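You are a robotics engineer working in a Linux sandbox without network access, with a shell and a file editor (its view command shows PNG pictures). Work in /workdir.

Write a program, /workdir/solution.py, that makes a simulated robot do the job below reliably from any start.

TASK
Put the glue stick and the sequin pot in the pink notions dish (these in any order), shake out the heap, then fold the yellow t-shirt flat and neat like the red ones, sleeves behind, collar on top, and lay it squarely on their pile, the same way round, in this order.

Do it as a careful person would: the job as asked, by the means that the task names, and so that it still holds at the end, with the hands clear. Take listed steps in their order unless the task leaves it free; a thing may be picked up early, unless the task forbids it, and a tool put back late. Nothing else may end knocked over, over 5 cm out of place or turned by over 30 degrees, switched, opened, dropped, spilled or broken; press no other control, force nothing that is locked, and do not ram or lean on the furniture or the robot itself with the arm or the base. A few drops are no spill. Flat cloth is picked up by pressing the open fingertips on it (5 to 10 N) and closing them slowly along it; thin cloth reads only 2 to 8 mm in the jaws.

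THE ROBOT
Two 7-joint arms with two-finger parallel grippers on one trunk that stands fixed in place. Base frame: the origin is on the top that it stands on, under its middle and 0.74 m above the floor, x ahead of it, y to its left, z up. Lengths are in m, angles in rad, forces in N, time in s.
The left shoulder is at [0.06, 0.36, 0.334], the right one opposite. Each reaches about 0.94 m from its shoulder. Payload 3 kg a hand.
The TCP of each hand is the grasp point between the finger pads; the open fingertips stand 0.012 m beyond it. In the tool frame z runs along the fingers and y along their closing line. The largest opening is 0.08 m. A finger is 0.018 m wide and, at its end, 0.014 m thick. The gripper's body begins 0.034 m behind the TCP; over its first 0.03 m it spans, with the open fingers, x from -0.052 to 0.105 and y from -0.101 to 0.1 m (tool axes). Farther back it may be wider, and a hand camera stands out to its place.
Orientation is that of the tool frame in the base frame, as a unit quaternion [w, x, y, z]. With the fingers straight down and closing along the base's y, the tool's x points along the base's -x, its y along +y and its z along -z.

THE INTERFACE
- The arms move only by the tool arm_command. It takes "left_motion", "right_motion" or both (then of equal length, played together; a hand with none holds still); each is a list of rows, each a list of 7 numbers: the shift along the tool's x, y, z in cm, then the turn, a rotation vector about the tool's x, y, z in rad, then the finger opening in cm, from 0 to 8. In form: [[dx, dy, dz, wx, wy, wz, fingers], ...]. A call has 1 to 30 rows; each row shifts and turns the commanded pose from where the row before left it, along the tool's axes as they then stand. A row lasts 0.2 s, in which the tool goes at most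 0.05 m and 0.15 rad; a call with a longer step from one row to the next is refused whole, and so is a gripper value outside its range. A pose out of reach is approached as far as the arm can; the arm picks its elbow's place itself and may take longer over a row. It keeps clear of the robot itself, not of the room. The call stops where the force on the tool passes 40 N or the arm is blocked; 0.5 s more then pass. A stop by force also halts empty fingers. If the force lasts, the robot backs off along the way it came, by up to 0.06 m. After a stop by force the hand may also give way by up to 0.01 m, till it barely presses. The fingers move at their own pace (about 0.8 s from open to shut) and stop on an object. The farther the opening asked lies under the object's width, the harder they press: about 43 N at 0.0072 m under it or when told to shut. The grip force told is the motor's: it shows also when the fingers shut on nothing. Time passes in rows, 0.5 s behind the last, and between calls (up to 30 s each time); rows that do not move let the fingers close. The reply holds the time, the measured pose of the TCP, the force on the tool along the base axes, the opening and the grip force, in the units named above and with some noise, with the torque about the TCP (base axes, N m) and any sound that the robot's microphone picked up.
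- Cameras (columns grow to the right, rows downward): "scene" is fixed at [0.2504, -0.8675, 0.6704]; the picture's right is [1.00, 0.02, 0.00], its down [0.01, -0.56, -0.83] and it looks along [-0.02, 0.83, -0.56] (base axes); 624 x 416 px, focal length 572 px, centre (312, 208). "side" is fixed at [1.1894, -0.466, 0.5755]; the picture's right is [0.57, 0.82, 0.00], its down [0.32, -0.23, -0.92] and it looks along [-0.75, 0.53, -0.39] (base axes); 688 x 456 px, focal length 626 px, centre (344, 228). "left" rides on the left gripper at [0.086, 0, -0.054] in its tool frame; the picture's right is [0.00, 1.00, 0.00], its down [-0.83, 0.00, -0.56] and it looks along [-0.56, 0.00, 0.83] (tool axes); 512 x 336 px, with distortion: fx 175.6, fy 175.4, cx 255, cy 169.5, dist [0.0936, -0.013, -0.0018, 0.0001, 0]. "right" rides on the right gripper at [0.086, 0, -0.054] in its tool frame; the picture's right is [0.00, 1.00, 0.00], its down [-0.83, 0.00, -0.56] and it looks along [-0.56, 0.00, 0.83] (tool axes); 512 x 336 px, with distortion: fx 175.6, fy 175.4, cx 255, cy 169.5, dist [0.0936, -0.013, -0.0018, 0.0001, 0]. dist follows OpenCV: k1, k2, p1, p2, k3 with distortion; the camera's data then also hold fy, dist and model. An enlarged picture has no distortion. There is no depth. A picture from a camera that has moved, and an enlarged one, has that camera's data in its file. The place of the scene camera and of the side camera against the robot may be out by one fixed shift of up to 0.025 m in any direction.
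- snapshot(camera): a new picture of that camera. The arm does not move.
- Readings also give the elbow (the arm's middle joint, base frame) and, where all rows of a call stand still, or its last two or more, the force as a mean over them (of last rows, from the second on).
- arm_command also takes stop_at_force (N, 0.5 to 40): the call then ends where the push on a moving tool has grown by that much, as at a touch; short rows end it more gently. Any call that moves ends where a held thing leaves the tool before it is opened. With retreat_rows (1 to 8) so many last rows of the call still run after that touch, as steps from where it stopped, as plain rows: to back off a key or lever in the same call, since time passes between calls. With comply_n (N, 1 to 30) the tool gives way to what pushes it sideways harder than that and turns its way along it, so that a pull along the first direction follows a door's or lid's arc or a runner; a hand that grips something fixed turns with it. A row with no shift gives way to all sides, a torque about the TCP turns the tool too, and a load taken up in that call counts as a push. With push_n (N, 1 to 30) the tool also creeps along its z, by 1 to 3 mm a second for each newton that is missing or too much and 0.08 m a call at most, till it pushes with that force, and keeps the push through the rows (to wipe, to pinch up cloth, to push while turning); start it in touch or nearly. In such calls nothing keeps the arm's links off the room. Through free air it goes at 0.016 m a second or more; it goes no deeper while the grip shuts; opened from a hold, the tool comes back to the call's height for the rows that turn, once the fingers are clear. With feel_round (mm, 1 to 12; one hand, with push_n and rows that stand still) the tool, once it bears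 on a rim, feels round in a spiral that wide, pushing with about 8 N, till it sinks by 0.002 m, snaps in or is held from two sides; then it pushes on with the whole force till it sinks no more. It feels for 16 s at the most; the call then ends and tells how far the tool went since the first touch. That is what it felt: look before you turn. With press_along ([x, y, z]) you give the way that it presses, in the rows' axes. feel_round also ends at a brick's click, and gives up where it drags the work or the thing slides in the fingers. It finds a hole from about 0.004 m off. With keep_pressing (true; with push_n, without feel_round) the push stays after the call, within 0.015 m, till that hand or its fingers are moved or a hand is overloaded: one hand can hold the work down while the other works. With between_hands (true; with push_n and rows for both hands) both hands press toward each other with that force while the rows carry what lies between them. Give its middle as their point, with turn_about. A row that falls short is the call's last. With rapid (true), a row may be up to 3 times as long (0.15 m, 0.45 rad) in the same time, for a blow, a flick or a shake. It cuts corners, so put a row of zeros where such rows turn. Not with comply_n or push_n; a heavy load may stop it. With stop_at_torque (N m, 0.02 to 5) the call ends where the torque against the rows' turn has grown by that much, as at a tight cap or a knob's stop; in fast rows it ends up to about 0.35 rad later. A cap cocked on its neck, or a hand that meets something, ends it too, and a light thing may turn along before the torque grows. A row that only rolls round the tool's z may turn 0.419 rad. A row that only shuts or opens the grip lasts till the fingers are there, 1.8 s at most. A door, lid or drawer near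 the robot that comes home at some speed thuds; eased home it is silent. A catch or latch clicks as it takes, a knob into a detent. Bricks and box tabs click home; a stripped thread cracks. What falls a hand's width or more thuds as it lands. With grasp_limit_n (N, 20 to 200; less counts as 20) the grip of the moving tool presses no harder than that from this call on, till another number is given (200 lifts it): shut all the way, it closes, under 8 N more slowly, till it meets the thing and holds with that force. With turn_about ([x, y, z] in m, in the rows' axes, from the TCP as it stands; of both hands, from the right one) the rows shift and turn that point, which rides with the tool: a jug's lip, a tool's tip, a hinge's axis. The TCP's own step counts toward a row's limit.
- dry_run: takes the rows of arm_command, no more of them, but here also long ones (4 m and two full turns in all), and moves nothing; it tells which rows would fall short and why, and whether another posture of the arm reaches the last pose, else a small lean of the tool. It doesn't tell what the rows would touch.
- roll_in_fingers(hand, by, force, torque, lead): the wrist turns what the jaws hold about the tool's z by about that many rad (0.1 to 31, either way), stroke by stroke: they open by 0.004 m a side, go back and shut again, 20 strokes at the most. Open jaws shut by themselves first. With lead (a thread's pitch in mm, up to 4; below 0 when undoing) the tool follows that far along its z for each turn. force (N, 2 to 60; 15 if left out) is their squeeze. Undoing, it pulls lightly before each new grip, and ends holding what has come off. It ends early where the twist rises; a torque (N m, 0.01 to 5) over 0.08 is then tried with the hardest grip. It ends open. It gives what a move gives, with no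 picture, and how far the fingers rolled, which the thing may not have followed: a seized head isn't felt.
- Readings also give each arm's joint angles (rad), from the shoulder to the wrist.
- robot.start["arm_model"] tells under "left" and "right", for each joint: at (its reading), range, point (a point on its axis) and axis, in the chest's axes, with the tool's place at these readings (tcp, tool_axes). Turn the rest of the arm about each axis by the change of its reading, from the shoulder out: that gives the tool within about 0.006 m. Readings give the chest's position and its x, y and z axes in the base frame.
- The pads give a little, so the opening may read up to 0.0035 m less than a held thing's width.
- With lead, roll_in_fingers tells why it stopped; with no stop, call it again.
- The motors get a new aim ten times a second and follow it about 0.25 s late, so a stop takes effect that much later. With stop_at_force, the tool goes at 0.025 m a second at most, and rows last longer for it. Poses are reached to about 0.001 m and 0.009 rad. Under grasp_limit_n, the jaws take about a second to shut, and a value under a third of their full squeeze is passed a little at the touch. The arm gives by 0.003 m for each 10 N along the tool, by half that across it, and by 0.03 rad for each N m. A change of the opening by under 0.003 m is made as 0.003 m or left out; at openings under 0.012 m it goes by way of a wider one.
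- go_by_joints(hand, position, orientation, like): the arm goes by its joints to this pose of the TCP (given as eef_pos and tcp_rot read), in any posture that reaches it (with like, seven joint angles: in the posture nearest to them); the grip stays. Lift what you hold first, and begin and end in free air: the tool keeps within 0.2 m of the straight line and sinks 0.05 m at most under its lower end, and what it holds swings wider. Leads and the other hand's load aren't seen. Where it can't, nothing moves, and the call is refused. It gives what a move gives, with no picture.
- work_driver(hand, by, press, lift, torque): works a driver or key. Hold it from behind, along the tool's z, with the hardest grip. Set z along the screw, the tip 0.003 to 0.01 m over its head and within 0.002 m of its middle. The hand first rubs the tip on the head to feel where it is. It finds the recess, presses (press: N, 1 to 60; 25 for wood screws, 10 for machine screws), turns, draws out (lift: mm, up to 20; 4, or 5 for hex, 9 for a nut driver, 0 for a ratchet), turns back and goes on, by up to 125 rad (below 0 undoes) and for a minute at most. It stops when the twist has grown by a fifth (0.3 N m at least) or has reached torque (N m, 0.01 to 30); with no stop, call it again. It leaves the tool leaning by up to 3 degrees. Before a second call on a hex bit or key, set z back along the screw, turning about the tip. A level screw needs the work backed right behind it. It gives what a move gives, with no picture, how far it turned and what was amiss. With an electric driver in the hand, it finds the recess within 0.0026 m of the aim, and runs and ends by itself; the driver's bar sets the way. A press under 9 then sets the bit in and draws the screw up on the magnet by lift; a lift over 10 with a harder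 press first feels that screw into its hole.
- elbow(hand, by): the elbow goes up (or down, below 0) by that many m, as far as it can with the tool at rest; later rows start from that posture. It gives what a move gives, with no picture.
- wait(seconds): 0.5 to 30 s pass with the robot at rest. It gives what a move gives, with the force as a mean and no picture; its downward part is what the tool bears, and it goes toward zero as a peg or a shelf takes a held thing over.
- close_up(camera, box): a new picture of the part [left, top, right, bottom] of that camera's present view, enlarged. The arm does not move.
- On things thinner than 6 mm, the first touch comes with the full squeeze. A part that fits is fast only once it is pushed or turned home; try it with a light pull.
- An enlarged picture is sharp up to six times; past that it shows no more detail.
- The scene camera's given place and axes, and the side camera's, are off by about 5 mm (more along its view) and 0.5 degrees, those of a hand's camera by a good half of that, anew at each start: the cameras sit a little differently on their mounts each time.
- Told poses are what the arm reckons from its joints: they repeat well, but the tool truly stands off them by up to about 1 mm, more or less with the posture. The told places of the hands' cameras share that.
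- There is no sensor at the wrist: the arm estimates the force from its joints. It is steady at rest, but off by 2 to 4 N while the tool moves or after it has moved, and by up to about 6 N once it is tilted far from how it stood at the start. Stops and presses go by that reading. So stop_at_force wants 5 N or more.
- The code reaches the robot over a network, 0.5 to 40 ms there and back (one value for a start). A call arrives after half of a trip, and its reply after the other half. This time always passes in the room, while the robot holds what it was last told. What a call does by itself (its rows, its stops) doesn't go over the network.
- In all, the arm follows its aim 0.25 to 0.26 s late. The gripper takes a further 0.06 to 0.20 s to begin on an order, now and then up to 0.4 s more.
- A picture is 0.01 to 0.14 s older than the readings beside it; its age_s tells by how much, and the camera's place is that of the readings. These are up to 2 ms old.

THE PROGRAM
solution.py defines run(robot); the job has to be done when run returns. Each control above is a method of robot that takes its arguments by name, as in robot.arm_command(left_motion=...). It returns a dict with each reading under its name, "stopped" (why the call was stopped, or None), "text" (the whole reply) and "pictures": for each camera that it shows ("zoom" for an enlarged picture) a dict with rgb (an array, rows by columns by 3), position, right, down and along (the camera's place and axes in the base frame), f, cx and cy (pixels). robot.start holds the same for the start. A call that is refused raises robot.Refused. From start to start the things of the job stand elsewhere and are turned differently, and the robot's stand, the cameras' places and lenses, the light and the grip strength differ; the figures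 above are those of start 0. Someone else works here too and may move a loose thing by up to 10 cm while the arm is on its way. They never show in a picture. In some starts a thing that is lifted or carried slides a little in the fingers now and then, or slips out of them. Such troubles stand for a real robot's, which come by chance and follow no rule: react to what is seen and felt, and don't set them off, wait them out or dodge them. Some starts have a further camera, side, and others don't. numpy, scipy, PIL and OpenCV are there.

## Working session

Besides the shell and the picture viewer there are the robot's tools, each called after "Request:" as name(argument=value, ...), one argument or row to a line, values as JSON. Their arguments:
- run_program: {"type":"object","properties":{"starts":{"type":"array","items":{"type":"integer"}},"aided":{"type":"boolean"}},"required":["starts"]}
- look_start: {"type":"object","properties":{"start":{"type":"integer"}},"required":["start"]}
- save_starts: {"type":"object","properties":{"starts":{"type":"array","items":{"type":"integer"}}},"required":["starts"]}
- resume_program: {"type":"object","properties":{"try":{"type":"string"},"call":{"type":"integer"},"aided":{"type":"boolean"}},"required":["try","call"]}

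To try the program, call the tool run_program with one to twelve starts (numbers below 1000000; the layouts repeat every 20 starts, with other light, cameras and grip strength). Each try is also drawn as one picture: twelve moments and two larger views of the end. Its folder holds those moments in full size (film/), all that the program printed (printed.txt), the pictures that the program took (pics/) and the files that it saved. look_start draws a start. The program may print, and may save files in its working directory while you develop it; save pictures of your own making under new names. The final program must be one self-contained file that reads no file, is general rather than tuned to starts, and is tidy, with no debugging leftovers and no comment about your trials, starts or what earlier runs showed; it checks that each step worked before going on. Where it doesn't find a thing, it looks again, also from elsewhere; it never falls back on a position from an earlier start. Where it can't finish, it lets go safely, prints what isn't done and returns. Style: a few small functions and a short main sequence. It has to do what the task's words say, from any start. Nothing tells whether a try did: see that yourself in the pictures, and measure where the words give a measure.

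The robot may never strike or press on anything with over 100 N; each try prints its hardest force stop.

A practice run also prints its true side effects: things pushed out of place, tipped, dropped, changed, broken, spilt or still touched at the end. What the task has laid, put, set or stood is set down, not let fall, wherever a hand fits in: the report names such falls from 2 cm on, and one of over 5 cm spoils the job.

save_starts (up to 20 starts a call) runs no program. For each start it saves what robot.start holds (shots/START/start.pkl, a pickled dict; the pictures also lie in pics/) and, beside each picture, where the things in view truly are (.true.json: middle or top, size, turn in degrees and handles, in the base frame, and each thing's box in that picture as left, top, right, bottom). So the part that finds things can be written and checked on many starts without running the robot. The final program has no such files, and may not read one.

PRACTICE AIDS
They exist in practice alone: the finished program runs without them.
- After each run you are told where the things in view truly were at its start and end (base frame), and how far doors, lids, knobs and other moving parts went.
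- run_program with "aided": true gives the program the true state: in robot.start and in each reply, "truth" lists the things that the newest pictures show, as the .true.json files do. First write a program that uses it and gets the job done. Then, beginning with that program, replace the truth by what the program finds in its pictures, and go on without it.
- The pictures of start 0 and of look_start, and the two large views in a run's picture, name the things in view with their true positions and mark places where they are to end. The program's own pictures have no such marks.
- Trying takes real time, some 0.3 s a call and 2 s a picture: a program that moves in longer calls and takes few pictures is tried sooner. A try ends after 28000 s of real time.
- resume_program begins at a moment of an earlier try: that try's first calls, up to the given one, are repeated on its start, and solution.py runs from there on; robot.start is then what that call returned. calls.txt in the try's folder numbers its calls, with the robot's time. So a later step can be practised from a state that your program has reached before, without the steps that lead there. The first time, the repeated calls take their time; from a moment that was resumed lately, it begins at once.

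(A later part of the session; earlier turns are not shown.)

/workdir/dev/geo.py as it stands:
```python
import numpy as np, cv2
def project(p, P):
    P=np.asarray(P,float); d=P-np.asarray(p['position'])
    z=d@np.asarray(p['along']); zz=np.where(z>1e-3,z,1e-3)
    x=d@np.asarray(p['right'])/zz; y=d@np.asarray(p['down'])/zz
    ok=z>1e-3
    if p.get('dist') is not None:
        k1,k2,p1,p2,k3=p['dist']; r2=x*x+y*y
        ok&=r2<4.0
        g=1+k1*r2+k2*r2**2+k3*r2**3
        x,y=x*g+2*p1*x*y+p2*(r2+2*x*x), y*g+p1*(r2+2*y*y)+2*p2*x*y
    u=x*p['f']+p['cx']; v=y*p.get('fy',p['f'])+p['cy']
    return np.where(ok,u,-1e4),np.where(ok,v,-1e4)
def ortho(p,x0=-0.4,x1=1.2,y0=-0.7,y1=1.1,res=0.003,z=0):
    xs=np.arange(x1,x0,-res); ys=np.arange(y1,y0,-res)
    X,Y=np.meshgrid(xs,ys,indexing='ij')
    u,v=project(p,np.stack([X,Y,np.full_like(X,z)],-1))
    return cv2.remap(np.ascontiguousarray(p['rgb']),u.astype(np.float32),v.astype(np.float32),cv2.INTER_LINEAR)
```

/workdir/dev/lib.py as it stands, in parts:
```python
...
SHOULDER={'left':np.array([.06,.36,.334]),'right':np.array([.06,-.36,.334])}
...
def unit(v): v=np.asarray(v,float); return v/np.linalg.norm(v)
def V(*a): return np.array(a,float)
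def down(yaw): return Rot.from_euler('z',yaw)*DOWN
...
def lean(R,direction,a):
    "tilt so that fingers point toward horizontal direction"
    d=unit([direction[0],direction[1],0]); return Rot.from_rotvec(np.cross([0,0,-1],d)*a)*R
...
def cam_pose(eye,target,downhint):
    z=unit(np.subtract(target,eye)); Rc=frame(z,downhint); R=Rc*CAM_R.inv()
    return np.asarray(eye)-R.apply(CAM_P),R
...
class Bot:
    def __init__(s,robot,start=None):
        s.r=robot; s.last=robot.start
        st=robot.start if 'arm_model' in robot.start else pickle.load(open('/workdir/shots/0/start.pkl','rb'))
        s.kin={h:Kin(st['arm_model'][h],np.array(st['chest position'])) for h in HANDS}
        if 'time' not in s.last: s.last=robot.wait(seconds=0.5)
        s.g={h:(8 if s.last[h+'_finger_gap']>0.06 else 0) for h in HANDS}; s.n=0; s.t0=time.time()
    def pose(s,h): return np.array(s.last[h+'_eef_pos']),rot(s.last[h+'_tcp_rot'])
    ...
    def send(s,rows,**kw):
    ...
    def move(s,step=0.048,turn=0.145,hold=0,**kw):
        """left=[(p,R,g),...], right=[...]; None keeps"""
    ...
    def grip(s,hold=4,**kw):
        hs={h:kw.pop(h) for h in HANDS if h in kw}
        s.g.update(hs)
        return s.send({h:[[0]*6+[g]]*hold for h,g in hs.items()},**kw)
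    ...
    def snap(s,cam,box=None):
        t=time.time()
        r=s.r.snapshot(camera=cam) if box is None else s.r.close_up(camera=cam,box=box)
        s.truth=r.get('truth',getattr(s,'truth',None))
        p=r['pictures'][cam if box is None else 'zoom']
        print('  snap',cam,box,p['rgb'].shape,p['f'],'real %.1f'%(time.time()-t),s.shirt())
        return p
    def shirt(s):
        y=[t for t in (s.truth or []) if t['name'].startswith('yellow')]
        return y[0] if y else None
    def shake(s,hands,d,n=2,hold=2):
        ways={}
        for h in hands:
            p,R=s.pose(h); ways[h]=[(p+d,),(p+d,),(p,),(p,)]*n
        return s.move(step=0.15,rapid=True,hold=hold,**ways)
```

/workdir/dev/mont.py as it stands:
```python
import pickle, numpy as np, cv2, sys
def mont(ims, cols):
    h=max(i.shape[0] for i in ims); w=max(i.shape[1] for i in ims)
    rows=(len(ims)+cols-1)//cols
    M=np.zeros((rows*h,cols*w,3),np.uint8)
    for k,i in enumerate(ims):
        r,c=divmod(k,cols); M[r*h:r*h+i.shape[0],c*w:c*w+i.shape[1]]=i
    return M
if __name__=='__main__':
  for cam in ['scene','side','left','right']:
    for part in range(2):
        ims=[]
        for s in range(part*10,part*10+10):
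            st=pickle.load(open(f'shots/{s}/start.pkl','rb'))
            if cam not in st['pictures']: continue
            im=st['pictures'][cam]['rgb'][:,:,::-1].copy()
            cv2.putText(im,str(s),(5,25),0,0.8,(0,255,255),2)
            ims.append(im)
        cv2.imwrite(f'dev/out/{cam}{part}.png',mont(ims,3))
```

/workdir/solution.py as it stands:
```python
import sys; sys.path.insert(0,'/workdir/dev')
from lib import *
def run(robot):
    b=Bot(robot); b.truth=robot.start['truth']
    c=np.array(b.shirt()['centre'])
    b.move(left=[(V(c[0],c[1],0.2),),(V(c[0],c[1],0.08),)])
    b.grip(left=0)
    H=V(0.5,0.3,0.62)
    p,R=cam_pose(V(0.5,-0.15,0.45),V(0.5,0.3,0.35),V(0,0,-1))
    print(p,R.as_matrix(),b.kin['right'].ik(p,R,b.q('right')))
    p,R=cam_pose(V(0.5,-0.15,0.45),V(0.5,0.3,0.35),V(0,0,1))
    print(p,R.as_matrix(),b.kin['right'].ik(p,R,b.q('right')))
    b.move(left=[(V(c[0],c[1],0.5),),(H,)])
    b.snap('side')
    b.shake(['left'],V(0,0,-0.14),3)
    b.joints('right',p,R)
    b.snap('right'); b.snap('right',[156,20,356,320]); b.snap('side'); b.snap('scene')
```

Request:
run_program(
  starts=[2,1,6],
  aided=true,
)

```text
start 2: the program ran to its end; ended at 17 s after 10 calls; force stops 0; side effects: star tee is still touched; picture: runs/004_start2/film.png
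truly, at the start (base frame, m): glue stick middle [0.525, 0.009, 0.036], turned 42.0 degrees; pink notions dish top [0.216, -0.185, 0.004], turned 39.0 degrees; sequin pot middle [0.822, 0.307, 0.015], turned 50.0 degrees; yellow t-shirt middle [0.659, 0.16, 0.032], its own corners (two of the hem, then the upper outer ends) [[0.6, 0.212, 0.001], [0.658, 0.168, 0.001], [0.625, 0.056, 0.001], [0.675, 0.253, 0.001]], the middle of its top edge [0.703, 0.085, 0.005], 21% lying open
truly, at the end (base frame, m): glue stick middle [0.525, 0.009, 0.036], turned 42.0 degrees; pink notions dish top [0.216, -0.185, 0.004], turned 39.0 degrees; sequin pot middle [0.822, 0.307, 0.015], turned 50.0 degrees; yellow t-shirt middle [0.506, 0.301, 0.503], its own corners (two of the hem, then the upper outer ends) [[0.438, 0.296, 0.453], [0.492, 0.303, 0.498], [0.571, 0.256, 0.372], [0.438, 0.329, 0.367]], the middle of its top edge [0.555, 0.307, 0.393], 12% lying open
469  0.46961647] [[ 0.         -1.          0.        ]
 [-0.72821441  0.          0.68534938]
 [-0.68534938  0.         -0.72821441]] (array([ 0.38149104, -0.26213825,  0.0458075 ,  2.1582499 ,  0.81856394,
        1.04824589, -1.49776106]), np.float64(0.00020644994454509515))
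  call 15 real 22.3 t 9.9 None ('l', [0.5003, 0.2992, 0.6203], 0.0044, [0.0, 1.1, 0.3])
  snap side None (456, 688, 3) 626.4 real 1.2 {'name': 'yellow t-shirt', 'centre': [0.504, 0.306, 0.504], 'corners': [[0.404, 0.329, 0.457], [0.439, 0.243, 0.511], [0.582, 0.238, 0.452], [0.552, 0.374, 0.394]], 'top_z': 0.645, 'own_corners': [[0.434, 0.305, 0.455], [0.49, 0.306, 0.498], [0.555, 0.258, 0.372], [0.439, 0.351, 0.37]], 'lies_open': 0.13, 'neck': [0.556, 0.314, 0.394]}
  call 14 real 20.2 t 14.0 None ('l', [0.5, 0.2988, 0.62], 0.0044, [0.1, -0.2, -0.1])
  joints real 12.1 16.7 None [0.5, -0.0504, 0.4694] [1.211, -0.358, -0.679, 2.189, 0.546, 0.899, -1.319]
  snap right None (336, 512, 3) 175.6 real 1.3 {'name': 'yellow t-shirt', 'centre': [0.506, 0.301, 0.503], 'corners': [[0.404, 0.319, 0.457], [0.441, 0.24, 0.512], [0.601, 0.248, 0.451], [0.538, 0.368, 0.397]], 'top_z': 0.645, 'own_corners': [[0.438, 0.296, 0.453], [0.492, 0.303, 0.498], [0.571, 0.256, 0.372], [0.438, 0.329, 0.367]], 'lies_open': 0.12, 'neck': [0.555, 0.307, 0.393]}
  snap right [156, 20, 356, 320] (333, 512, 3) 205.4 real 1.0 {'name': 'yellow t-shirt', 'centre': [0.506, 0.301, 0.503], 'corners': [[0.404, 0.319, 0.457], [0.441, 0.24, 0.512], [0.601, 0.248, 0.451], [0.538, 0.368, 0.397]], 'top_z': 0.645, 'own_corners': [[0.438, 0.296, 0.453], [0.492, 0.303, 0.498], [0.571, 0.256, 0.372], [0.438, 0.329, 0.367]], 'lies_open': 0.12, 'neck': [0.555, 0.307, 0.393]}
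  snap side None (456, 688, 3) 626.4 real 0.9 {'name': 'yellow t-shirt', 'centre': [0.506, 0.301, 0.503], 'corners': [[0.404, 0.319, 0.457], [0.441, 0.24, 0.512], [0.601, 0.248, 0.451], [0.538, 0.368, 0.397]], 'top_z': 0.645, 'own_corners': [[0.438, 0.296, 0.453], [0.492, 0.303, 0.498], [0.571, 0.256, 0.372], [0.438, 0.329, 0.367]], 'lies_open': 0.12, 'neck': [0.555, 0.307, 0.393]}
  snap scene None (416, 624, 3) 367.3 real 0.8 {'name': 'yellow t-shirt', 'centre': [0.506, 0.301, 0.503], 'corners': [[0.404, 0.319, 0.457], [0.441, 0.24, 0.512], [0.601, 0.248, 0.451], [0.538, 0.368, 0.397]], 'top_z': 0.645, 'own_corners': [[0.438, 0.296, 0.453], [0.492, 0.303, 0.498], [0.571, 0.256, 0.372], [0.438, 0.329, 0.367]], 'lies_open': 0.12, 'neck': [0.555, 0.307, 0.393]}

start 1: the program ran to its end; ended at 18 s after 10 calls; force stops 0; side effects: star tee is still touched; picture: runs/004_start1/film.png
truly, at the start (base frame, m): glue stick middle [0.534, 0.017, 0.036], turned 39.0 degrees; pink notions dish top [0.22, -0.214, 0.004], turned 43.0 degrees; sequin pot middle [0.829, 0.309, 0.015], turned 78.0 degrees; yellow t-shirt middle [0.642, 0.151, 0.032], its own corners (two of the hem, then the upper outer ends) [[0.701, 0.099, 0.001], [0.644, 0.143, 0.001], [0.676, 0.255, 0.001], [0.626, 0.058, 0.001]], the middle of its top edge [0.598, 0.226, 0.005], 21% lying open; folded red t-shirt middle [0.334, -0.059, 0.031], turned 40.0 degrees; folded red t-shirt middle [0.345, -0.051, 0.01], turned 37.0 degrees; quilting frame back left post lock middle [0.66, 1.046, 0.125], turned to -0.0 degrees (shut 0.0, open 80.0); quilting frame front left post lock middle [0.848, 0.871, 0.125], turned to -0.0 degrees (shut 0.0, open 80.0); notions dish middle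 [0.22, -0.214, 0.014], turned 43.0 degrees; label feeder middle [0.424, -0.042, -0.117], turned 45.0 degrees
truly, at the end (base frame, m): glue stick middle [0.534, 0.017, 0.036], turned 39.0 degrees; pink notions dish top [0.22, -0.214, 0.004], turned 43.0 degrees; sequin pot middle [0.829, 0.309, 0.015], turned 78.0 degrees; yellow t-shirt middle [0.495, 0.295, 0.501], its own corners (two of the hem, then the upper outer ends) [[0.568, 0.3, 0.455], [0.516, 0.301, 0.5], [0.395, 0.308, 0.373], [0.568, 0.26, 0.367]], the middle of its top edge [0.464, 0.279, 0.39], 12% lying open
truly, parts that move: quilting frame back left post lock turns from 0 (shut) to 80 (open) degrees: -0 at the start, -0 to -0 on the way, -0 at the end; quilting frame front left post lock turns from 0 (shut) to 80 (open) degrees: -0 at the start, -0 to -0 on the way, -0 at the end
)
[ 0.5        -0.05036469  0.46961647] [[ 0.         -1.          0.        ]
 [-0.72821441  0.          0.68534938]
 [-0.68534938  0.         -0.72821441]] (array([ 0.76773559, -0.2782982 , -0.29652061,  2.17060904,  0.71644056,
        0.98381192, -1.43537709]), np.float64(0.0001587479966496973))
  call 14 real 20.5 t 11.1 None ('l', [0.4984, 0.2999, 0.6207], 0.0046, [1.2, 1.1, -0.5])
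  snap side None (456, 688, 3) 541.2 real 1.3 {'name': 'yellow t-shirt', 'centre': [0.498, 0.296, 0.502], 'corners': [[0.404, 0.345, 0.458], [0.398, 0.309, 0.376], [0.599, 0.276, 0.457], [0.568, 0.356, 0.515]], 'top_z': 0.645, 'own_corners': [[0.57, 0.299, 0.457], [0.516, 0.298, 0.5], [0.41, 0.317, 0.371], [0.564, 0.273, 0.368]], 'lies_open': 0.11, 'neck': [0.474, 0.282, 0.39]}
  call 14 real 21.9 t 15.3 None ('l', [0.4986, 0.3001, 0.6202], 0.0046, [0.2, 0.1, -0.2])
  joints real 15.2 18.1 None [0.5002, -0.0501, 0.4697] [1.581, -0.538, -0.967, 2.208, 0.237, 0.815, -1.112]
  snap right None (336, 512, 3) 175.6 real 1.5 {'name': 'yellow t-shirt', 'centre': [0.495, 0.295, 0.501], 'corners': [[0.395, 0.338, 0.459], [0.384, 0.299, 0.379], [0.6, 0.268, 0.457], [0.567, 0.358, 0.515]], 'top_z': 0.645, 'own_corners': [[0.569, 0.3, 0.455], [0.516, 0.301, 0.5], [0.395, 0.308, 0.373], [0.568, 0.26, 0.367]], 'lies_open': 0.12, 'neck': [0.464, 0.279, 0.39]}
  snap right [156, 20, 356, 320] (333, 512, 3) 205.4 real 1.0 {'name': 'yellow t-shirt', 'centre': [0.495, 0.295, 0.501], 'corners': [[0.395, 0.339, 0.459], [0.384, 0.299, 0.379], [0.6, 0.268, 0.457], [0.567, 0.357, 0.515]], 'top_z': 0.645, 'own_corners': [[0.569, 0.3, 0.455], [0.516, 0.301, 0.5], [0.395, 0.308, 0.373], [0.568, 0.26, 0.367]], 'lies_open': 0.12, 'neck': [0.464, 0.279, 0.39]}
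  snap side None (456, 688, 3) 541.2 real 1.1 {'name': 'yellow t-shirt', 'centre': [0.495, 0.295, 0.501], 'corners': [[0.395, 0.339, 0.459], [0.384, 0.299, 0.379], [0.6, 0.268, 0.457], [0.567, 0.358, 0.515]], 'top_z': 0.645, 'own_corners': [[0.568, 0.3, 0.455], [0.516, 0.301, 0.5], [0.395, 0.308, 0.373], [0.568, 0.26, 0.367]], 'lies_open': 0.12, 'neck': [0.464, 0.279, 0.39]}
  snap scene None (416, 624, 3) 418.1 real 0.9 {'name': 'yellow t-shirt', 'centre': [0.495, 0.295, 0.501], 'corners': [[0.395, 0.339, 0.459], [0.384, 0.299, 0.379], [0.6, 0.268, 0.457], [0.567, 0.358, 0.515]], 'top_z': 0.645, 'own_corners': [[0.568, 0.3, 0.455], [0.516, 0.301, 0.5], [0.395, 0.308, 0.373], [0.568, 0.26, 0.367]], 'lies_open': 0.12, 'neck': [0.464, 0.279, 0.39]}

start 6: the program ran to its end; ended at 16 s after 10 calls; force stops 0; side effects: star tee is still touched; picture: runs/004_start6/film.png
truly, at the start (base frame, m): glue stick middle [0.486, 0.183, 0.036], turned 73.0 degrees; pink notions dish top [0.381, -0.191, 0.004], turned 86.0 degrees; sequin pot middle [0.444, 0.574, 0.015], turned 102.0 degrees; yellow t-shirt middle [0.447, 0.361, 0.032], its own corners (two of the hem, then the upper outer ends) [[0.526, 0.366, 0.001], [0.454, 0.356, 0.001], [0.397, 0.459, 0.001], [0.502, 0.284, 0.001]], the middle of its top edge [0.363, 0.383, 0.005], 21% lying open; folded red t-shirt middle [0.392, 0.014, 0.031], turned 90.0 degrees; folded red t-shirt middle [0.393, 0.023, 0.01], turned 88.0 degrees; notions dish middle [0.381, -0.191, 0.014], turned 86.0 degrees
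truly, at the end (base frame, m): glue stick middle [0.486, 0.183, 0.036], turned 73.0 degrees; pink notions dish top [0.381, -0.191, 0.004], turned 86.0 degrees; sequin pot middle [0.444, 0.574, 0.015], turned 102.0 degrees; yellow t-shirt middle [0.509, 0.291, 0.5], its own corners (two of the hem, then the upper outer ends) [[0.573, 0.328, 0.467], [0.528, 0.306, 0.5], [0.42, 0.29, 0.357], [0.575, 0.298, 0.374]], the middle of its top edge [0.519, 0.301, 0.383], 12% lying open
5))
[ 0.5        -0.05036469  0.46961647] [[ 0.         -1.          0.        ]
 [-0.72821441  0.          0.68534938]
 [-0.68534938  0.         -0.72821441]] (array([ 0.77256317, -0.27816152, -0.30116956,  2.17043329,  0.71518399,
        0.98315401, -1.43479873]), np.float64(0.00014338344878854503))
  call 13 real 19.8 t 8.4 None ('l', [0.4989, 0.2987, 0.6206], 0.0052, [-0.6, -0.9, -0.5])
  snap side None (456, 688, 3) 553.4 real 1.6 {'name': 'yellow t-shirt', 'centre': [0.509, 0.289, 0.501], 'corners': [[0.41, 0.302, 0.38], [0.503, 0.202, 0.399], [0.602, 0.322, 0.464], [0.528, 0.359, 0.522]], 'top_z': 0.646, 'own_corners': [[0.568, 0.329, 0.469], [0.524, 0.303, 0.501], [0.423, 0.291, 0.357], [0.583, 0.287, 0.377]], 'lies_open': 0.13, 'neck': [0.516, 0.296, 0.383]}
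  call 14 real 21.9 t 12.5 None ('l', [0.4987, 0.299, 0.6201], 0.0052, [0.9, -1.7, -0.5])
  joints real 16.0 15.3 None [0.4998, -0.0501, 0.4694] [1.58, -0.538, -0.965, 2.211, 0.237, 0.813, -1.11]
  snap right None (336, 512, 3) 175.6 real 1.8 {'name': 'yellow t-shirt', 'centre': [0.509, 0.291, 0.5], 'corners': [[0.406, 0.299, 0.372], [0.5, 0.208, 0.397], [0.6, 0.327, 0.463], [0.503, 0.355, 0.517]], 'top_z': 0.646, 'own_corners': [[0.573, 0.328, 0.467], [0.528, 0.306, 0.5], [0.419, 0.29, 0.357], [0.574, 0.298, 0.374]], 'lies_open': 0.12, 'neck': [0.519, 0.301, 0.383]}
  snap right [156, 20, 356, 320] (333, 512, 3) 205.4 real 1.0 {'name': 'yellow t-shirt', 'centre': [0.509, 0.291, 0.5], 'corners': [[0.406, 0.299, 0.372], [0.5, 0.208, 0.397], [0.6, 0.327, 0.463], [0.503, 0.355, 0.517]], 'top_z': 0.646, 'own_corners': [[0.573, 0.328, 0.467], [0.528, 0.306, 0.5], [0.419, 0.29, 0.357], [0.575, 0.298, 0.374]], 'lies_open': 0.12, 'neck': [0.519, 0.301, 0.383]}
  snap side None (456, 688, 3) 553.4 real 1.0 {'name': 'yellow t-shirt', 'centre': [0.509, 0.291, 0.5], 'corners': [[0.406, 0.299, 0.372], [0.5, 0.208, 0.397], [0.6, 0.327, 0.463], [0.503, 0.355, 0.517]], 'top_z': 0.646, 'own_corners': [[0.573, 0.328, 0.467], [0.528, 0.306, 0.5], [0.419, 0.29, 0.357], [0.575, 0.298, 0.374]], 'lies_open': 0.12, 'neck': [0.519, 0.301, 0.383]}
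  snap scene None (416, 624, 3) 396.0 real 1.2 {'name': 'yellow t-shirt', 'centre': [0.509, 0.291, 0.5], 'corners': [[0.406, 0.298, 0.372], [0.5, 0.208, 0.397], [0.6, 0.327, 0.463], [0.503, 0.355, 0.517]], 'top_z': 0.646, 'own_corners': [[0.573, 0.328, 0.467], [0.528, 0.306, 0.5], [0.42, 0.29, 0.357], [0.575, 0.298, 0.374]], 'lies_open': 0.12, 'neck': [0.519, 0.301, 0.383]}
```

```bash
cd /workdir; ls -lt --time-style=full-iso runs/*/printed.txt runs/*/solution.py | head
```

```text
-rw-r--r-- 1 agent agent 2974 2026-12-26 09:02:27.139748337 +0000 runs/004_start1/printed.txt
-rw-r--r-- 1 agent agent 2974 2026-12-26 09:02:25.879748284 +0000 runs/004_start6/printed.txt
-rw-r--r-- 1 agent agent 2990 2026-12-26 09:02:20.611748062 +0000 runs/004_start2/printed.txt
-rw-r--r-- 1 agent agent  726 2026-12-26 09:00:59.180787807 +0000 runs/004_start2/solution.py
-rw-r--r-- 1 agent agent  726 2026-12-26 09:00:58.499810460 +0000 runs/004_start6/solution.py
-rw-r--r-- 1 agent agent  726 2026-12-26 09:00:57.784646009 +0000 runs/004_start1/solution.py
-rw-r--r-- 1 agent agent 3489 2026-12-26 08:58:28.767738283 +0000 runs/003_start2/printed.txt
-rw-r--r-- 1 agent agent 2036 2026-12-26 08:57:51.201675904 +0000 runs/003_start2/solution.py
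```

```bash
cd /workdir; cat > dev/show.py <<'E'
import sys,glob,cv2,os
sys.path.insert(0,'/workdir/dev')
from mont import mont
# usage: show.py cols scale files...
cols=int(sys.argv[1]); sc=float(sys.argv[2]); ims=[]
for f in sys.argv[3:]:
    im=cv2.imread(f); im=cv2.resize(im,None,fx=sc,fy=sc,interpolation=cv2.INTER_AREA)
    t=f.replace('/workdir/','').replace('runs/','').replace('pics/','').replace('.png','')
    cv2.putText(im,t,(3,12),0,0.4,(0,0,0),3); cv2.putText(im,t,(3,12),0,0.4,(255,255,255),1); ims.append(im)
cv2.imwrite('/workdir/dev/out/s.png',mont(ims,cols))
E
ls runs/004_start2/pics; python3 dev/show.py 3 0.8 runs/004_start{2,1,6}/pics/00[89]_{right,zoom,side}.png runs/004_start{2,1,6}/pics/01*_{right,zoom,side}.png 2>&1 | tail -1; python3 dev/show.py 3 0.8 $(for s in 2 1 6; do ls runs/004_start$s/pics/*.png | grep -v 000_ | sed -n 2,4p; done)
```

```text
000_left.json
000_left.png
000_right.json
000_right.png
000_scene.json
000_scene.png
000_side.json
000_side.png
005_side.json
005_side.png
009_right.json
009_right.png
010_zoom.json
010_zoom.png
011_side.json
011_side.png
012_scene.json
012_scene.png
```

View /workdir/dev/out/s.png

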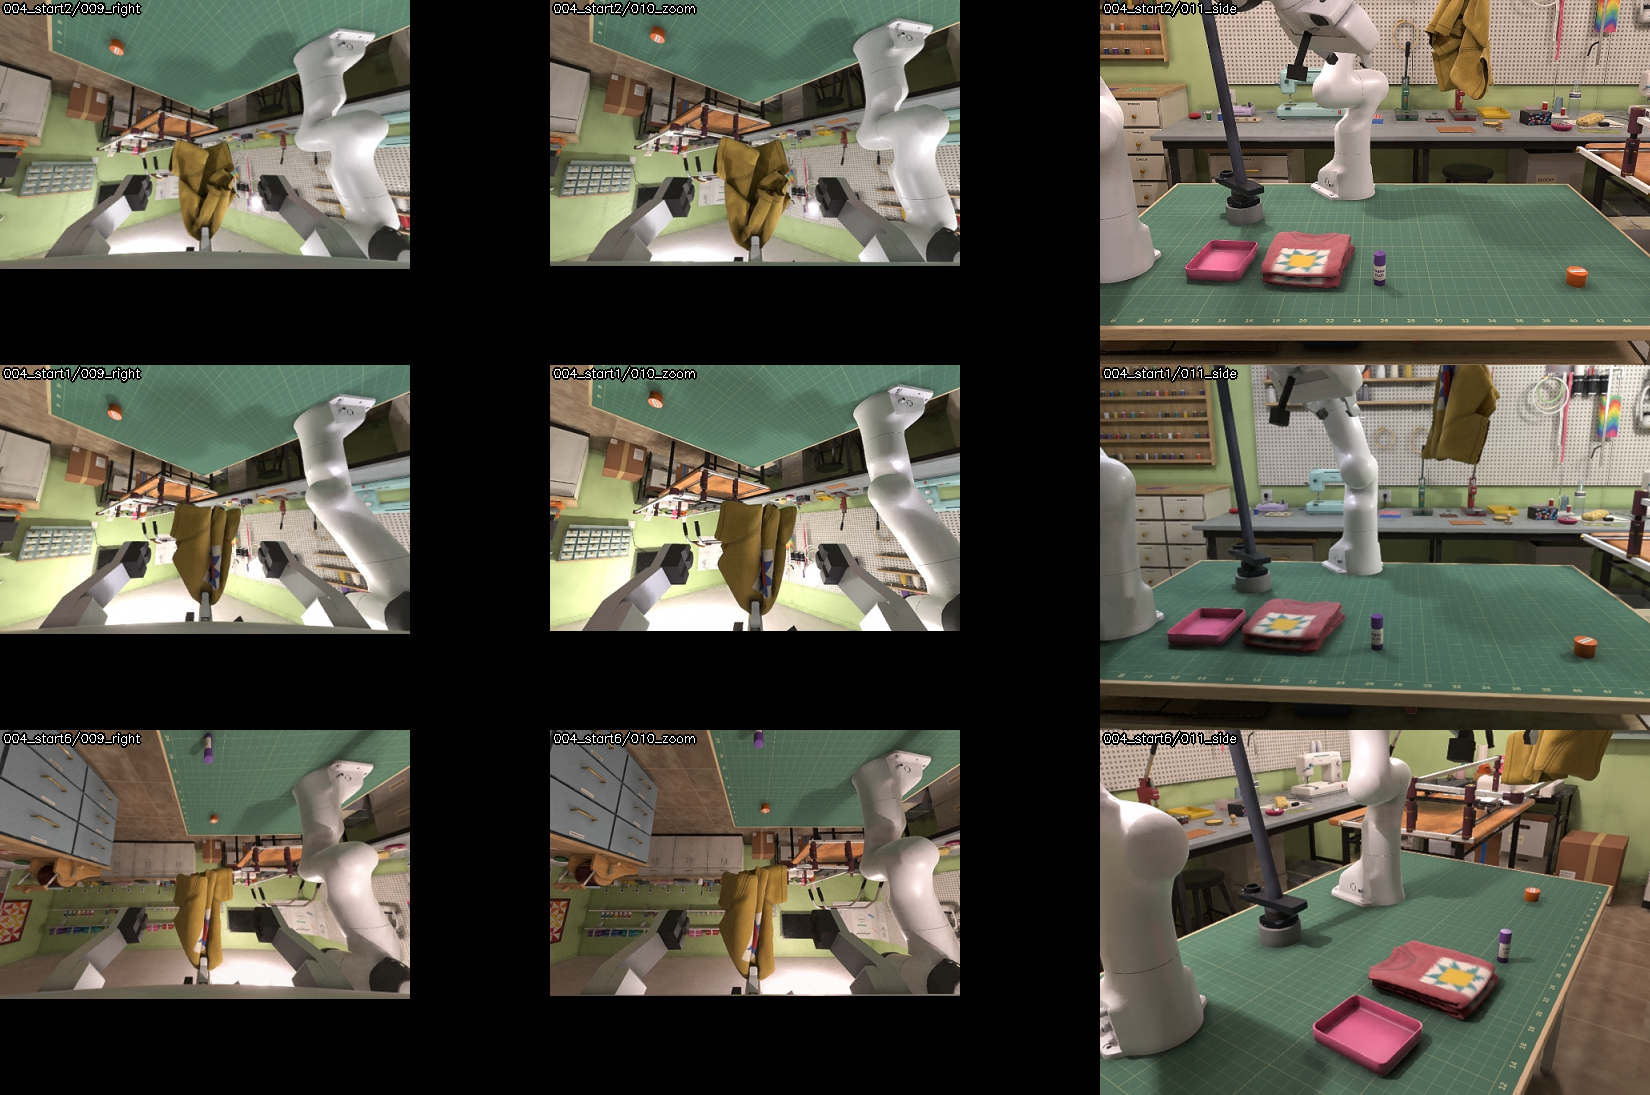

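```bash
cd /workdir; cat >> dev/lib.py <<'E'

def quiet():
    sys.stdout=open('log.txt','w',buffering=1)
class Top:
    "orthographic view, rows along -x, columns along -y"
    def __init__(s,p,c,half,res=0.002,z=0.003):
        s.res=res; s.x1=c[0]+half; s.y1=c[1]+half; n=int(2*half/res)
        X,Y=np.meshgrid(s.x1-res*np.arange(n),s.y1-res*np.arange(n),indexing='ij')
        u,v=project(p,np.stack([X,Y,np.full_like(X,z)],-1))
        s.rgb=cv2.remap(np.ascontiguousarray(p['rgb']),u.astype(np.float32),v.astype(np.float32),cv2.INTER_LINEAR)
    def xy(s,px): px=np.asarray(px,float); return np.stack([s.x1-px[...,1]*s.res,s.y1-px[...,0]*s.res],-1)
    def px(s,xy): xy=np.asarray(xy,float); return np.stack([(s.y1-xy[...,1])/s.res,(s.x1-xy[...,0])/s.res],-1)
def yellow(rgb):
    h=cv2.cvtColor(cv2.GaussianBlur(rgb,(3,3),0),cv2.COLOR_RGB2HSV)
    m=((h[...,0]>=14)&(h[...,0]<=30)&(h[...,1]>135)&(h[...,2]>25)).astype(np.uint8)
    m=cv2.morphologyEx(m,cv2.MORPH_OPEN,np.ones((3,3)))
    n,l,st,_=cv2.connectedComponentsWithStats(m)
    return (l==1+np.argmax(st[1:,4])).astype(np.uint8)
def look(b,c,half=0.42,h='left',name=None):
    p,R=cam_pose(V(c[0]-0.06,c[1],0.62),V(c[0]+0.10,c[1],0),V(1,0,0))
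    b.move(**{h:(p,R,None)})
    w=b.snap(h)
    u,v=project(w,np.array([[c[0]+a*half*.85,c[1]+d*half,0] for a in(-1,1) for d in (-1,1)]))
    z=b.snap(h,[int(max(0,u.min())),int(max(0,v.min())),int(min(511,u.max())),int(min(335,v.max()))])
    t=Top(z,c,half); t.mask=yellow(t.rgb); b.n+=1
    im=t.rgb[:,:,::-1].copy(); y=b.shirt()
    if y:
        for k,q in enumerate(y['own_corners']+[y['neck']]):
            cv2.putText(im,'ABCDN'[k],tuple(int(a) for a in t.px(q[:2])),0,0.4,(255,0,255),1)
            cv2.circle(im,tuple(int(a) for a in t.px(q[:2])),2,(255,0,255),-1)
        cv2.putText(im,str(y['lies_open']),(5,im.shape[0]-8),0,0.5,(255,255,255),1)
    cv2.imwrite('top_%02d.png'%b.n,im)
    return t
def pinch(b,spots,opening=4.0,force=7):
    "spots: hand -> (xy, R)"
    b.move(**{h:[(V(*xy,0.09),R,opening),(V(*xy,0.022),R,opening)] for h,(xy,R) in spots.items()})
    gs=[opening]*4+list(np.linspace(opening,0,6)[1:])+[0]*2
    b.send({h:[[0]*6+[float(g)] for g in gs] for h in spots},push_n=force)
    for h in spots: b.g[h]=0
def best_yaw(b,h,xy,ang,z=0.02):
    "closing line along angle ang"
    out=[]
    for k in (-2,-1,0,1):
        yaw=(ang-np.pi/2)%np.pi+k*np.pi
        az=np.arctan2(xy[1]-SHOULDER[h][1],xy[0]-SHOULDER[h][0])
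        out.append((abs(yaw-az-0.3),yaw))
    return down(min(out)[1])
E
cat > solution.py <<'E'
import sys; sys.path.insert(0,'/workdir/dev')
from lib import *
import json,re
def run(robot):
    quiet()
    n=int(re.search(r'start(\d+)',os.getcwd()).group(1))%20
    b=Bot(robot)
    b.move(left=(V(0.45,0.2,0.55),lean(down(0),(-1,0),0.25)),right=(V(0.35,-0.55,0.45),down(-0.3)))
    b.snap('left'); b.snap('scene'); T={t['name']:t for t in b.truth}
    b.move(left=(V(0.40,-0.02,0.45),lean(down(-0.7),(-1,1),0.4))); b.snap('left'); T.update({t['name']:t for t in b.truth})
    d=np.array(T['pink notions dish']['top']); a=np.radians(T['pink notions dish']['yaw']); e=V(-np.sin(a),np.cos(a),0); f=V(np.cos(a),np.sin(a),0)
    Rd=down(a-np.pi/2-0.0)
    for name,zg,sgn in (('glue stick',0.05,1),('sequin pot',0.018,-1)):
        c=np.array(T[name]['centre']); R=down(-0.3)
        b.move(left=[(V(c[0],c[1],0.2),R,7)]); b.snap('left')
        b.move(left=[(V(c[0],c[1],zg),R,7)]); b.grip(left=0,grasp_limit_n=25)
        t=d+f*0.015+e*sgn*0.033
        Rd=down(a-np.pi)
        b.move(left=[(V(c[0],c[1],0.2),R),(V(t[0],t[1],0.14),Rd)]); b.snap('left')
        b.move(left=(V(t[0],t[1],zg+0.006),Rd)); b.grip(left=5.5,grasp_limit_n=200)
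        b.move(left=(V(t[0],t[1],0.2),Rd)); b.snap('left')
    x0=0.56 if a<1.2 else (0.52 if n==3 else 0.43)
    ya,yb=(0.05,0.68) if a<1.2 else ((0.1,0.70) if n==3 else (0.17,0.78))
    c=np.array(T['yellow t-shirt']['centre'])
    look(b,c)
    b.move(left=[(V(c[0],c[1],0.2),down(0),5),(V(c[0],c[1],0.085),)]); b.grip(left=0)
    L=0.3
    for it in range(4):
        R=down(0.3)
        p=b.pose('left')[0]
        b.move(left=[(V(p[0],p[1],0.3),),(V(x0,ya,L+0.06),R)])
        if it: b.shake(['left'],V(0,0,0.13),2)
        b.snap('side'); b.snap('scene')
        b.move(left=[(V(x0,ya,L-0.03),),(V(x0,ya+L,0.04),)],step=0.04)
        b.move(left=[(None,None,6),(None,),(None,),(V(x0,ya+L+0.02,0.15),)])
        t=look(b,(x0,(ya+yb)/2))
        P=t.xy(np.argwhere(t.mask)[:,::-1]); H=V(x0,ya+L)
        tip=P[np.argmax(np.linalg.norm(P-H,axis=1))]
        near=P[np.linalg.norm(P-tip,axis=1)<0.05]; inw=unit(near.mean(0)-tip)
        g=tip+inw*0.015; print('tip',tip,'len',np.linalg.norm(tip-H))
        if it==3: break
        pinch(b,{'left':(g,best_yaw(b,'left',g,np.arctan2(inw[1],inw[0])+np.pi/2))})
        L=0.58
E
```

```text
(no output)
```

Request:
run_program(
  starts=[0,1,2,3,4,6,10,17],
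  aided=true,
)

```text
start 0: the program ran to its end; ended at 132 s after 71 calls; force stops 1, the hardest at 40 N; side effects: none; picture: runs/005_start0/film.png
truly, at the start (base frame, m): glue stick middle [0.455, -0.005, 0.036], turned 21.0 degrees; pink notions dish top [0.163, -0.217, 0.004], turned 44.0 degrees; sequin pot middle [0.714, 0.312, 0.015], turned 46.0 degrees; yellow t-shirt middle [0.571, 0.151, 0.032], its own corners (two of the hem, then the upper outer ends) [[0.63, 0.099, 0.001], [0.573, 0.143, 0.001], [0.606, 0.256, 0.001], [0.556, 0.058, 0.001]], the middle of its top edge [0.528, 0.226, 0.005], 21% lying open; folded red t-shirt middle [0.251, -0.049, 0.031], turned 44.0 degrees; folded red t-shirt middle [0.259, -0.043, 0.01], turned 42.0 degrees
truly, at the end (base frame, m): glue stick middle [0.152, -0.183, 0.04], turned -98.0 degrees; pink notions dish top [0.164, -0.219, 0.004], turned 44.0 degrees; sequin pot middle [0.201, -0.234, 0.019], turned -73.0 degrees; yellow t-shirt middle [0.584, 0.383, 0.011], its own corners (two of the hem, then the upper outer ends) [[0.528, 0.158, 0.002], [0.601, 0.373, 0.001], [0.567, 0.656, 0.005], [0.597, 0.179, 0.01]], the middle of its top edge [0.497, 0.414, 0.002], 46% lying open
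truly, parts that move: brown carton right bottom flap turns from 90 (shut) to 0 (open) degrees: -0 at the start, -0 to -0 on the way, -0 at the end; brown carton back bottom flap turns from 90 (shut) to 0 (open) degrees: 0 at the start, 0 to 0 on the way, 0 at the end; brown carton front bottom flap turns from 90 (shut) to 0 (open) degrees: 0 at the start, 0 to 0 on the way, 0 at the end; brown carton left bottom flap turns from 90 (shut) to 0 (open) degrees: 0 at the start, 0 to 0 on the way, 0 at the end; quilting frame front left post lock turns from 0 (shut) to 80 (open) degrees: -0 at the start, -0 to -0 on the way, -0 at the end; quilting frame back left post lock turns from 0 (shut) to 80 (open) degrees: -0 at the start, -0 to -0 on the way, -0 at the end

start 1: the program ran to its end; ended at 138 s after 71 calls; force stops 1, the hardest at 40 N; side effects: none; picture: runs/005_start1/film.png
truly, at the start (base frame, m): glue stick middle [0.534, 0.017, 0.036], turned 39.0 degrees; pink notions dish top [0.22, -0.214, 0.004], turned 43.0 degrees; sequin pot middle [0.829, 0.309, 0.015], turned 78.0 degrees; yellow t-shirt middle [0.642, 0.151, 0.032], its own corners (two of the hem, then the upper outer ends) [[0.701, 0.099, 0.001], [0.644, 0.143, 0.001], [0.676, 0.255, 0.001], [0.626, 0.058, 0.001]], the middle of its top edge [0.598, 0.226, 0.005], 21% lying open; folded red t-shirt middle [0.334, -0.059, 0.031], turned 40.0 degrees; folded red t-shirt middle [0.345, -0.051, 0.01], turned 37.0 degrees; quilting frame back left post lock middle [0.66, 1.046, 0.125], turned to -0.0 degrees (shut 0.0, open 80.0); quilting frame front left post lock middle [0.848, 0.871, 0.125], turned to -0.0 degrees (shut 0.0, open 80.0); notions dish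 middle [0.22, -0.214, 0.014], turned 43.0 degrees; label feeder middle [0.424, -0.042, -0.117], turned 45.0 degrees
truly, at the end (base frame, m): glue stick middle [0.21, -0.179, 0.04], turned -80.0 degrees; pink notions dish top [0.222, -0.215, 0.004], turned 43.0 degrees; sequin pot middle [0.905, 0.378, 0.015], turned 151.0 degrees; yellow t-shirt middle [0.533, 0.384, 0.014], its own corners (two of the hem, then the upper outer ends) [[0.549, 0.189, 0.002], [0.438, 0.325, 0.009], [0.564, 0.645, 0.01], [0.522, 0.174, 0.024]], the middle of its top edge [0.619, 0.414, 0.002], 38% lying open
truly, parts that move: quilting frame back left post lock turns from 0 (shut) to 80 (open) degrees: -0 at the start, -0 to -0 on the way, -0 at the end; quilting frame front left post lock turns from 0 (shut) to 80 (open) degrees: -0 at the start, -0 to -0 on the way, -0 at the end; brown carton right bottom flap turns from 90 (shut) to 0 (open) degrees: -0 at the start, -0 to -0 on the way, -0 at the end; brown carton back bottom flap turns from 90 (shut) to 0 (open) degrees: 0 at the start, 0 to 0 on the way, 0 at the end; brown carton front bottom flap turns from 90 (shut) to 0 (open) degrees: 0 at the start, 0 to 0 on the way, 0 at the end; brown carton left bottom flap turns from 90 (shut) to 0 (open) degrees: 0 at the start, 0 to 0 on the way, 0 at the end

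start 2: the program ran to its end; ended at 129 s after 71 calls; force stops 1, the hardest at 40 N; side effects: none; picture: runs/005_start2/film.png
truly, at the start (base frame, m): glue stick middle [0.525, 0.009, 0.036], turned 42.0 degrees; pink notions dish top [0.216, -0.185, 0.004], turned 39.0 degrees; sequin pot middle [0.822, 0.307, 0.015], turned 50.0 degrees; yellow t-shirt middle [0.659, 0.16, 0.032], its own corners (two of the hem, then the upper outer ends) [[0.6, 0.212, 0.001], [0.658, 0.168, 0.001], [0.625, 0.056, 0.001], [0.675, 0.253, 0.001]], the middle of its top edge [0.703, 0.085, 0.005], 21% lying open
truly, at the end (base frame, m): glue stick middle [0.206, -0.149, 0.04], turned -81.0 degrees; pink notions dish top [0.216, -0.185, 0.004], turned 39.0 degrees; sequin pot middle [0.247, -0.201, 0.019], turned -73.0 degrees; yellow t-shirt middle [0.556, 0.365, 0.013], its own corners (two of the hem, then the upper outer ends) [[0.609, 0.359, 0.015], [0.563, 0.643, 0.004], [0.592, 0.379, 0.001], [0.56, 0.13, 0.013]], the middle of its top edge [0.536, 0.24, 0.004], 46% lying open
truly, parts that move: brown carton right bottom flap turns from 90 (shut) to 0 (open) degrees: -0 at the start, -0 to -0 on the way, -0 at the end; brown carton back bottom flap turns from 90 (shut) to 0 (open) degrees: 0 at the start, 0 to 0 on the way, 0 at the end; brown carton front bottom flap turns from 90 (shut) to 0 (open) degrees: 0 at the start, 0 to 0 on the way, 0 at the end; brown carton left bottom flap turns from 90 (shut) to 0 (open) degrees: 0 at the start, 0 to 0 on the way, 0 at the end; quilting frame front left post lock turns from 0 (shut) to 80 (open) degrees: -0 at the start, -0 to -0 on the way, -0 at the end; quilting frame back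 left post lock turns from 0 (shut) to 80 (open) degrees: -0 at the start, -0 to -0 on the way, -0 at the end

start 3: the program ran to its end; ended at 127 s after 71 calls; force stops 0; side effects: none; picture: runs/005_start3/film.png
truly, at the start (base frame, m): glue stick middle [0.649, 0.111, 0.036], turned 110.0 degrees; pink notions dish top [0.539, -0.247, 0.004], turned 100.0 degrees; sequin pot middle [0.594, 0.536, 0.015], turned 71.0 degrees; yellow t-shirt middle [0.603, 0.329, 0.032], its own corners (two of the hem, then the upper outer ends) [[0.524, 0.325, 0.001], [0.596, 0.334, 0.001], [0.652, 0.231, 0.001], [0.548, 0.406, 0.001]], the middle of its top edge [0.687, 0.307, 0.005], 21% lying open; folded red t-shirt middle [0.504, -0.045, 0.031], turned 87.0 degrees; notions dish middle [0.539, -0.247, 0.014], turned 100.0 degrees; folded red t-shirt middle [0.506, -0.033, 0.01], turned 84.0 degrees
truly, at the end (base frame, m): glue stick middle [0.508, -0.236, 0.04], turned 47.0 degrees; pink notions dish top [0.542, -0.245, 0.004], turned 101.0 degrees; sequin pot middle [0.57, -0.229, 0.019], turned 9.0 degrees; yellow t-shirt middle [0.499, 0.477, 0.019], its own corners (two of the hem, then the upper outer ends) [[0.514, 0.344, 0.009], [0.484, 0.269, 0.002], [0.557, 0.332, 0.004], [0.574, 0.612, 0.001]], the middle of its top edge [0.572, 0.584, 0.005], 38% lying open
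truly, parts that move: quilting frame front left post lock turns from 0 (shut) to 80 (open) degrees: -0 at the start, -0 to -0 on the way, -0 at the end

start 4: the program ran to its end; ended at 125 s after 71 calls; force stops 1, the hardest at 40 N; side effects: none; picture: runs/005_start4/film.png
truly, at the start (base frame, m): glue stick middle [0.514, 0.021, 0.036], turned 56.0 degrees; pink notions dish top [0.178, -0.179, 0.004], turned 47.0 degrees; sequin pot middle [0.786, 0.359, 0.015], turned 42.0 degrees; yellow t-shirt middle [0.624, 0.195, 0.032], its own corners (two of the hem, then the upper outer ends) [[0.565, 0.248, 0.001], [0.622, 0.204, 0.001], [0.589, 0.091, 0.001], [0.639, 0.288, 0.001]], the middle of its top edge [0.667, 0.121, 0.005], 21% lying open; folded red t-shirt middle [0.294, 0.001, 0.031], turned 51.0 degrees; folded red t-shirt middle [0.296, 0.005, 0.01], turned 49.0 degrees
truly, at the end (base frame, m): glue stick middle [0.165, -0.146, 0.04], turned -60.0 degrees; pink notions dish top [0.179, -0.18, 0.004], turned 47.0 degrees; sequin pot middle [0.213, -0.192, 0.019], turned -73.0 degrees; yellow t-shirt middle [0.593, 0.442, 0.013], its own corners (two of the hem, then the upper outer ends) [[0.6, 0.197, 0.002], [0.592, 0.279, 0.022], [0.522, 0.543, 0.001], [0.547, 0.338, 0.028]], the middle of its top edge [0.563, 0.576, 0.035], 35% lying open
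truly, parts that move: brown carton right bottom flap turns from 90 (shut) to 0 (open) degrees: -0 at the start, -0 to -0 on the way, -0 at the end; brown carton back bottom flap turns from 90 (shut) to 0 (open) degrees: 0 at the start, 0 to 0 on the way, 0 at the end; brown carton front bottom flap turns from 90 (shut) to 0 (open) degrees: 0 at the start, 0 to 0 on the way, 0 at the end; brown carton left bottom flap turns from 90 (shut) to 0 (open) degrees: 0 at the start, 0 to 0 on the way, 0 at the end; quilting frame front left post lock turns from 0 (shut) to 80 (open) degrees: -0 at the start, -0 to -0 on the way, -0 at the end; quilting frame back left post lock turns from 0 (shut) to 80 (open) degrees: -0 at the start, -0 to -0 on the way, -0 at the end

start 6: the program ran to its end; ended at 154 s after 71 calls; force stops 1, the hardest at 40 N; side effects: none; picture: runs/005_start6/film.png
truly, at the start (base frame, m): glue stick middle [0.486, 0.183, 0.036], turned 73.0 degrees; pink notions dish top [0.381, -0.191, 0.004], turned 86.0 degrees; sequin pot middle [0.444, 0.574, 0.015], turned 102.0 degrees; yellow t-shirt middle [0.447, 0.361, 0.032], its own corners (two of the hem, then the upper outer ends) [[0.526, 0.366, 0.001], [0.454, 0.356, 0.001], [0.397, 0.459, 0.001], [0.502, 0.284, 0.001]], the middle of its top edge [0.363, 0.383, 0.005], 21% lying open; folded red t-shirt middle [0.392, 0.014, 0.031], turned 90.0 degrees; folded red t-shirt middle [0.393, 0.023, 0.01], turned 88.0 degrees; notions dish middle [0.381, -0.191, 0.014], turned 86.0 degrees
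truly, at the end (base frame, m): glue stick middle [0.349, -0.173, 0.04], turned -5.0 degrees; pink notions dish top [0.381, -0.19, 0.004], turned 86.0 degrees; sequin pot middle [0.413, -0.182, 0.019], turned 25.0 degrees; yellow t-shirt middle [0.474, 0.52, 0.015], its own corners (two of the hem, then the upper outer ends) [[0.413, 0.562, 0.002], [0.424, 0.774, 0.013], [0.382, 0.429, 0.011], [0.592, 0.319, 0.003]], the middle of its top edge [0.414, 0.4, 0.016], 40% lying open

start 10: the program ran to its end; ended at 132 s after 71 calls; force stops 1, the hardest at 40 N; side effects: none; picture: runs/005_start10/film.png
truly, at the start (base frame, m): glue stick middle [0.494, -0.034, 0.036], turned 38.0 degrees; pink notions dish top [0.183, -0.249, 0.004], turned 49.0 degrees; sequin pot middle [0.793, 0.271, 0.015], turned 68.0 degrees; yellow t-shirt middle [0.624, 0.125, 0.032], its own corners (two of the hem, then the upper outer ends) [[0.565, 0.177, 0.001], [0.622, 0.133, 0.001], [0.589, 0.02, 0.001], [0.639, 0.218, 0.001]], the middle of its top edge [0.667, 0.05, 0.005], 21% lying open
truly, at the end (base frame, m): glue stick middle [0.167, -0.216, 0.04], turned -77.0 degrees; pink notions dish top [0.183, -0.249, 0.004], turned 49.0 degrees; sequin pot middle [0.218, -0.259, 0.019], turned -46.0 degrees; yellow t-shirt middle [0.519, 0.41, 0.011], its own corners (two of the hem, then the upper outer ends) [[0.494, 0.153, 0.012], [0.636, 0.298, 0.012], [0.592, 0.594, 0.013], [0.51, 0.302, 0.001]], the middle of its top edge [0.524, 0.525, 0.002], 45% lying open
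truly, parts that move: quilting frame front left post lock turns from 0 (shut) to 80 (open) degrees: -0 at the start, -0 to -0 on the way, -0 at the end; quilting frame back left post lock turns from 0 (shut) to 80 (open) degrees: -0 at the start, -0 to -0 on the way, -0 at the end

start 17: the program ran to its end; ended at 129 s after 71 calls; force stops 1, the hardest at 40 N; side effects: none; picture: runs/005_start17/film.png
truly, at the start (base frame, m): glue stick middle [0.445, 0.002, 0.036], turned 30.0 degrees; pink notions dish top [0.138, -0.207, 0.004], turned 41.0 degrees; sequin pot middle [0.728, 0.305, 0.015], turned 63.0 degrees; yellow t-shirt middle [0.571, 0.151, 0.032], its own corners (two of the hem, then the upper outer ends) [[0.63, 0.099, 0.001], [0.573, 0.143, 0.001], [0.606, 0.256, 0.001], [0.556, 0.058, 0.001]], the middle of its top edge [0.528, 0.226, 0.005], 21% lying open
truly, at the end (base frame, m): glue stick middle [0.129, -0.172, 0.04], turned -93.0 degrees; pink notions dish top [0.138, -0.207, 0.004], turned 41.0 degrees; sequin pot middle [0.173, -0.222, 0.019], turned -58.0 degrees; yellow t-shirt middle [0.591, 0.407, 0.012], its own corners (two of the hem, then the upper outer ends) [[0.558, 0.191, 0.012], [0.552, 0.31, 0.013], [0.561, 0.626, 0.013], [0.579, 0.235, 0.025]], the middle of its top edge [0.492, 0.475, 0.002], 43% lying open
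truly, parts that move: quilting frame front left post lock turns from 0 (shut) to 80 (open) degrees: -0 at the start, -0 to -0 on the way, -0 at the end; quilting frame back left post lock turns from 0 (shut) to 80 (open) degrees: -0 at the start, -0 to -0 on the way, -0 at the end
```

```bash
cd /workdir; ls -lt --time-style=full-iso runs/005*/log.txt runs/005*/solution.py | cut -c30-
```

```text
8 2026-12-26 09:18:09.923788102 +0000 runs/005_start6/log.txt
7 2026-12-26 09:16:29.459783865 +0000 runs/005_start10/log.txt
2 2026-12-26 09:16:24.203783643 +0000 runs/005_start0/log.txt
5 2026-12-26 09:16:09.611783028 +0000 runs/005_start17/log.txt
5 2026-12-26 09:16:08.791782993 +0000 runs/005_start1/log.txt
8 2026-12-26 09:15:52.004062384 +0000 runs/005_start2/log.txt
8 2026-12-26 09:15:49.451782177 +0000 runs/005_start3/log.txt
0 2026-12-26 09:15:49.075784859 +0000 runs/005_start4/log.txt
7 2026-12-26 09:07:07.466233565 +0000 runs/005_start10/solution.py
7 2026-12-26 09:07:05.284067294 +0000 runs/005_start17/solution.py
7 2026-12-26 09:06:29.432081331 +0000 runs/005_start4/solution.py
7 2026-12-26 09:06:27.480026715 +0000 runs/005_start2/solution.py
7 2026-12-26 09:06:26.957282211 +0000 runs/005_start1/solution.py
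7 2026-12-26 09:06:26.856815959 +0000 runs/005_start3/solution.py
7 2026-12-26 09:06:25.290826199 +0000 runs/005_start6/solution.py
7 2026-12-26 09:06:25.170903393 +0000 runs/005_start0/solution.py
```

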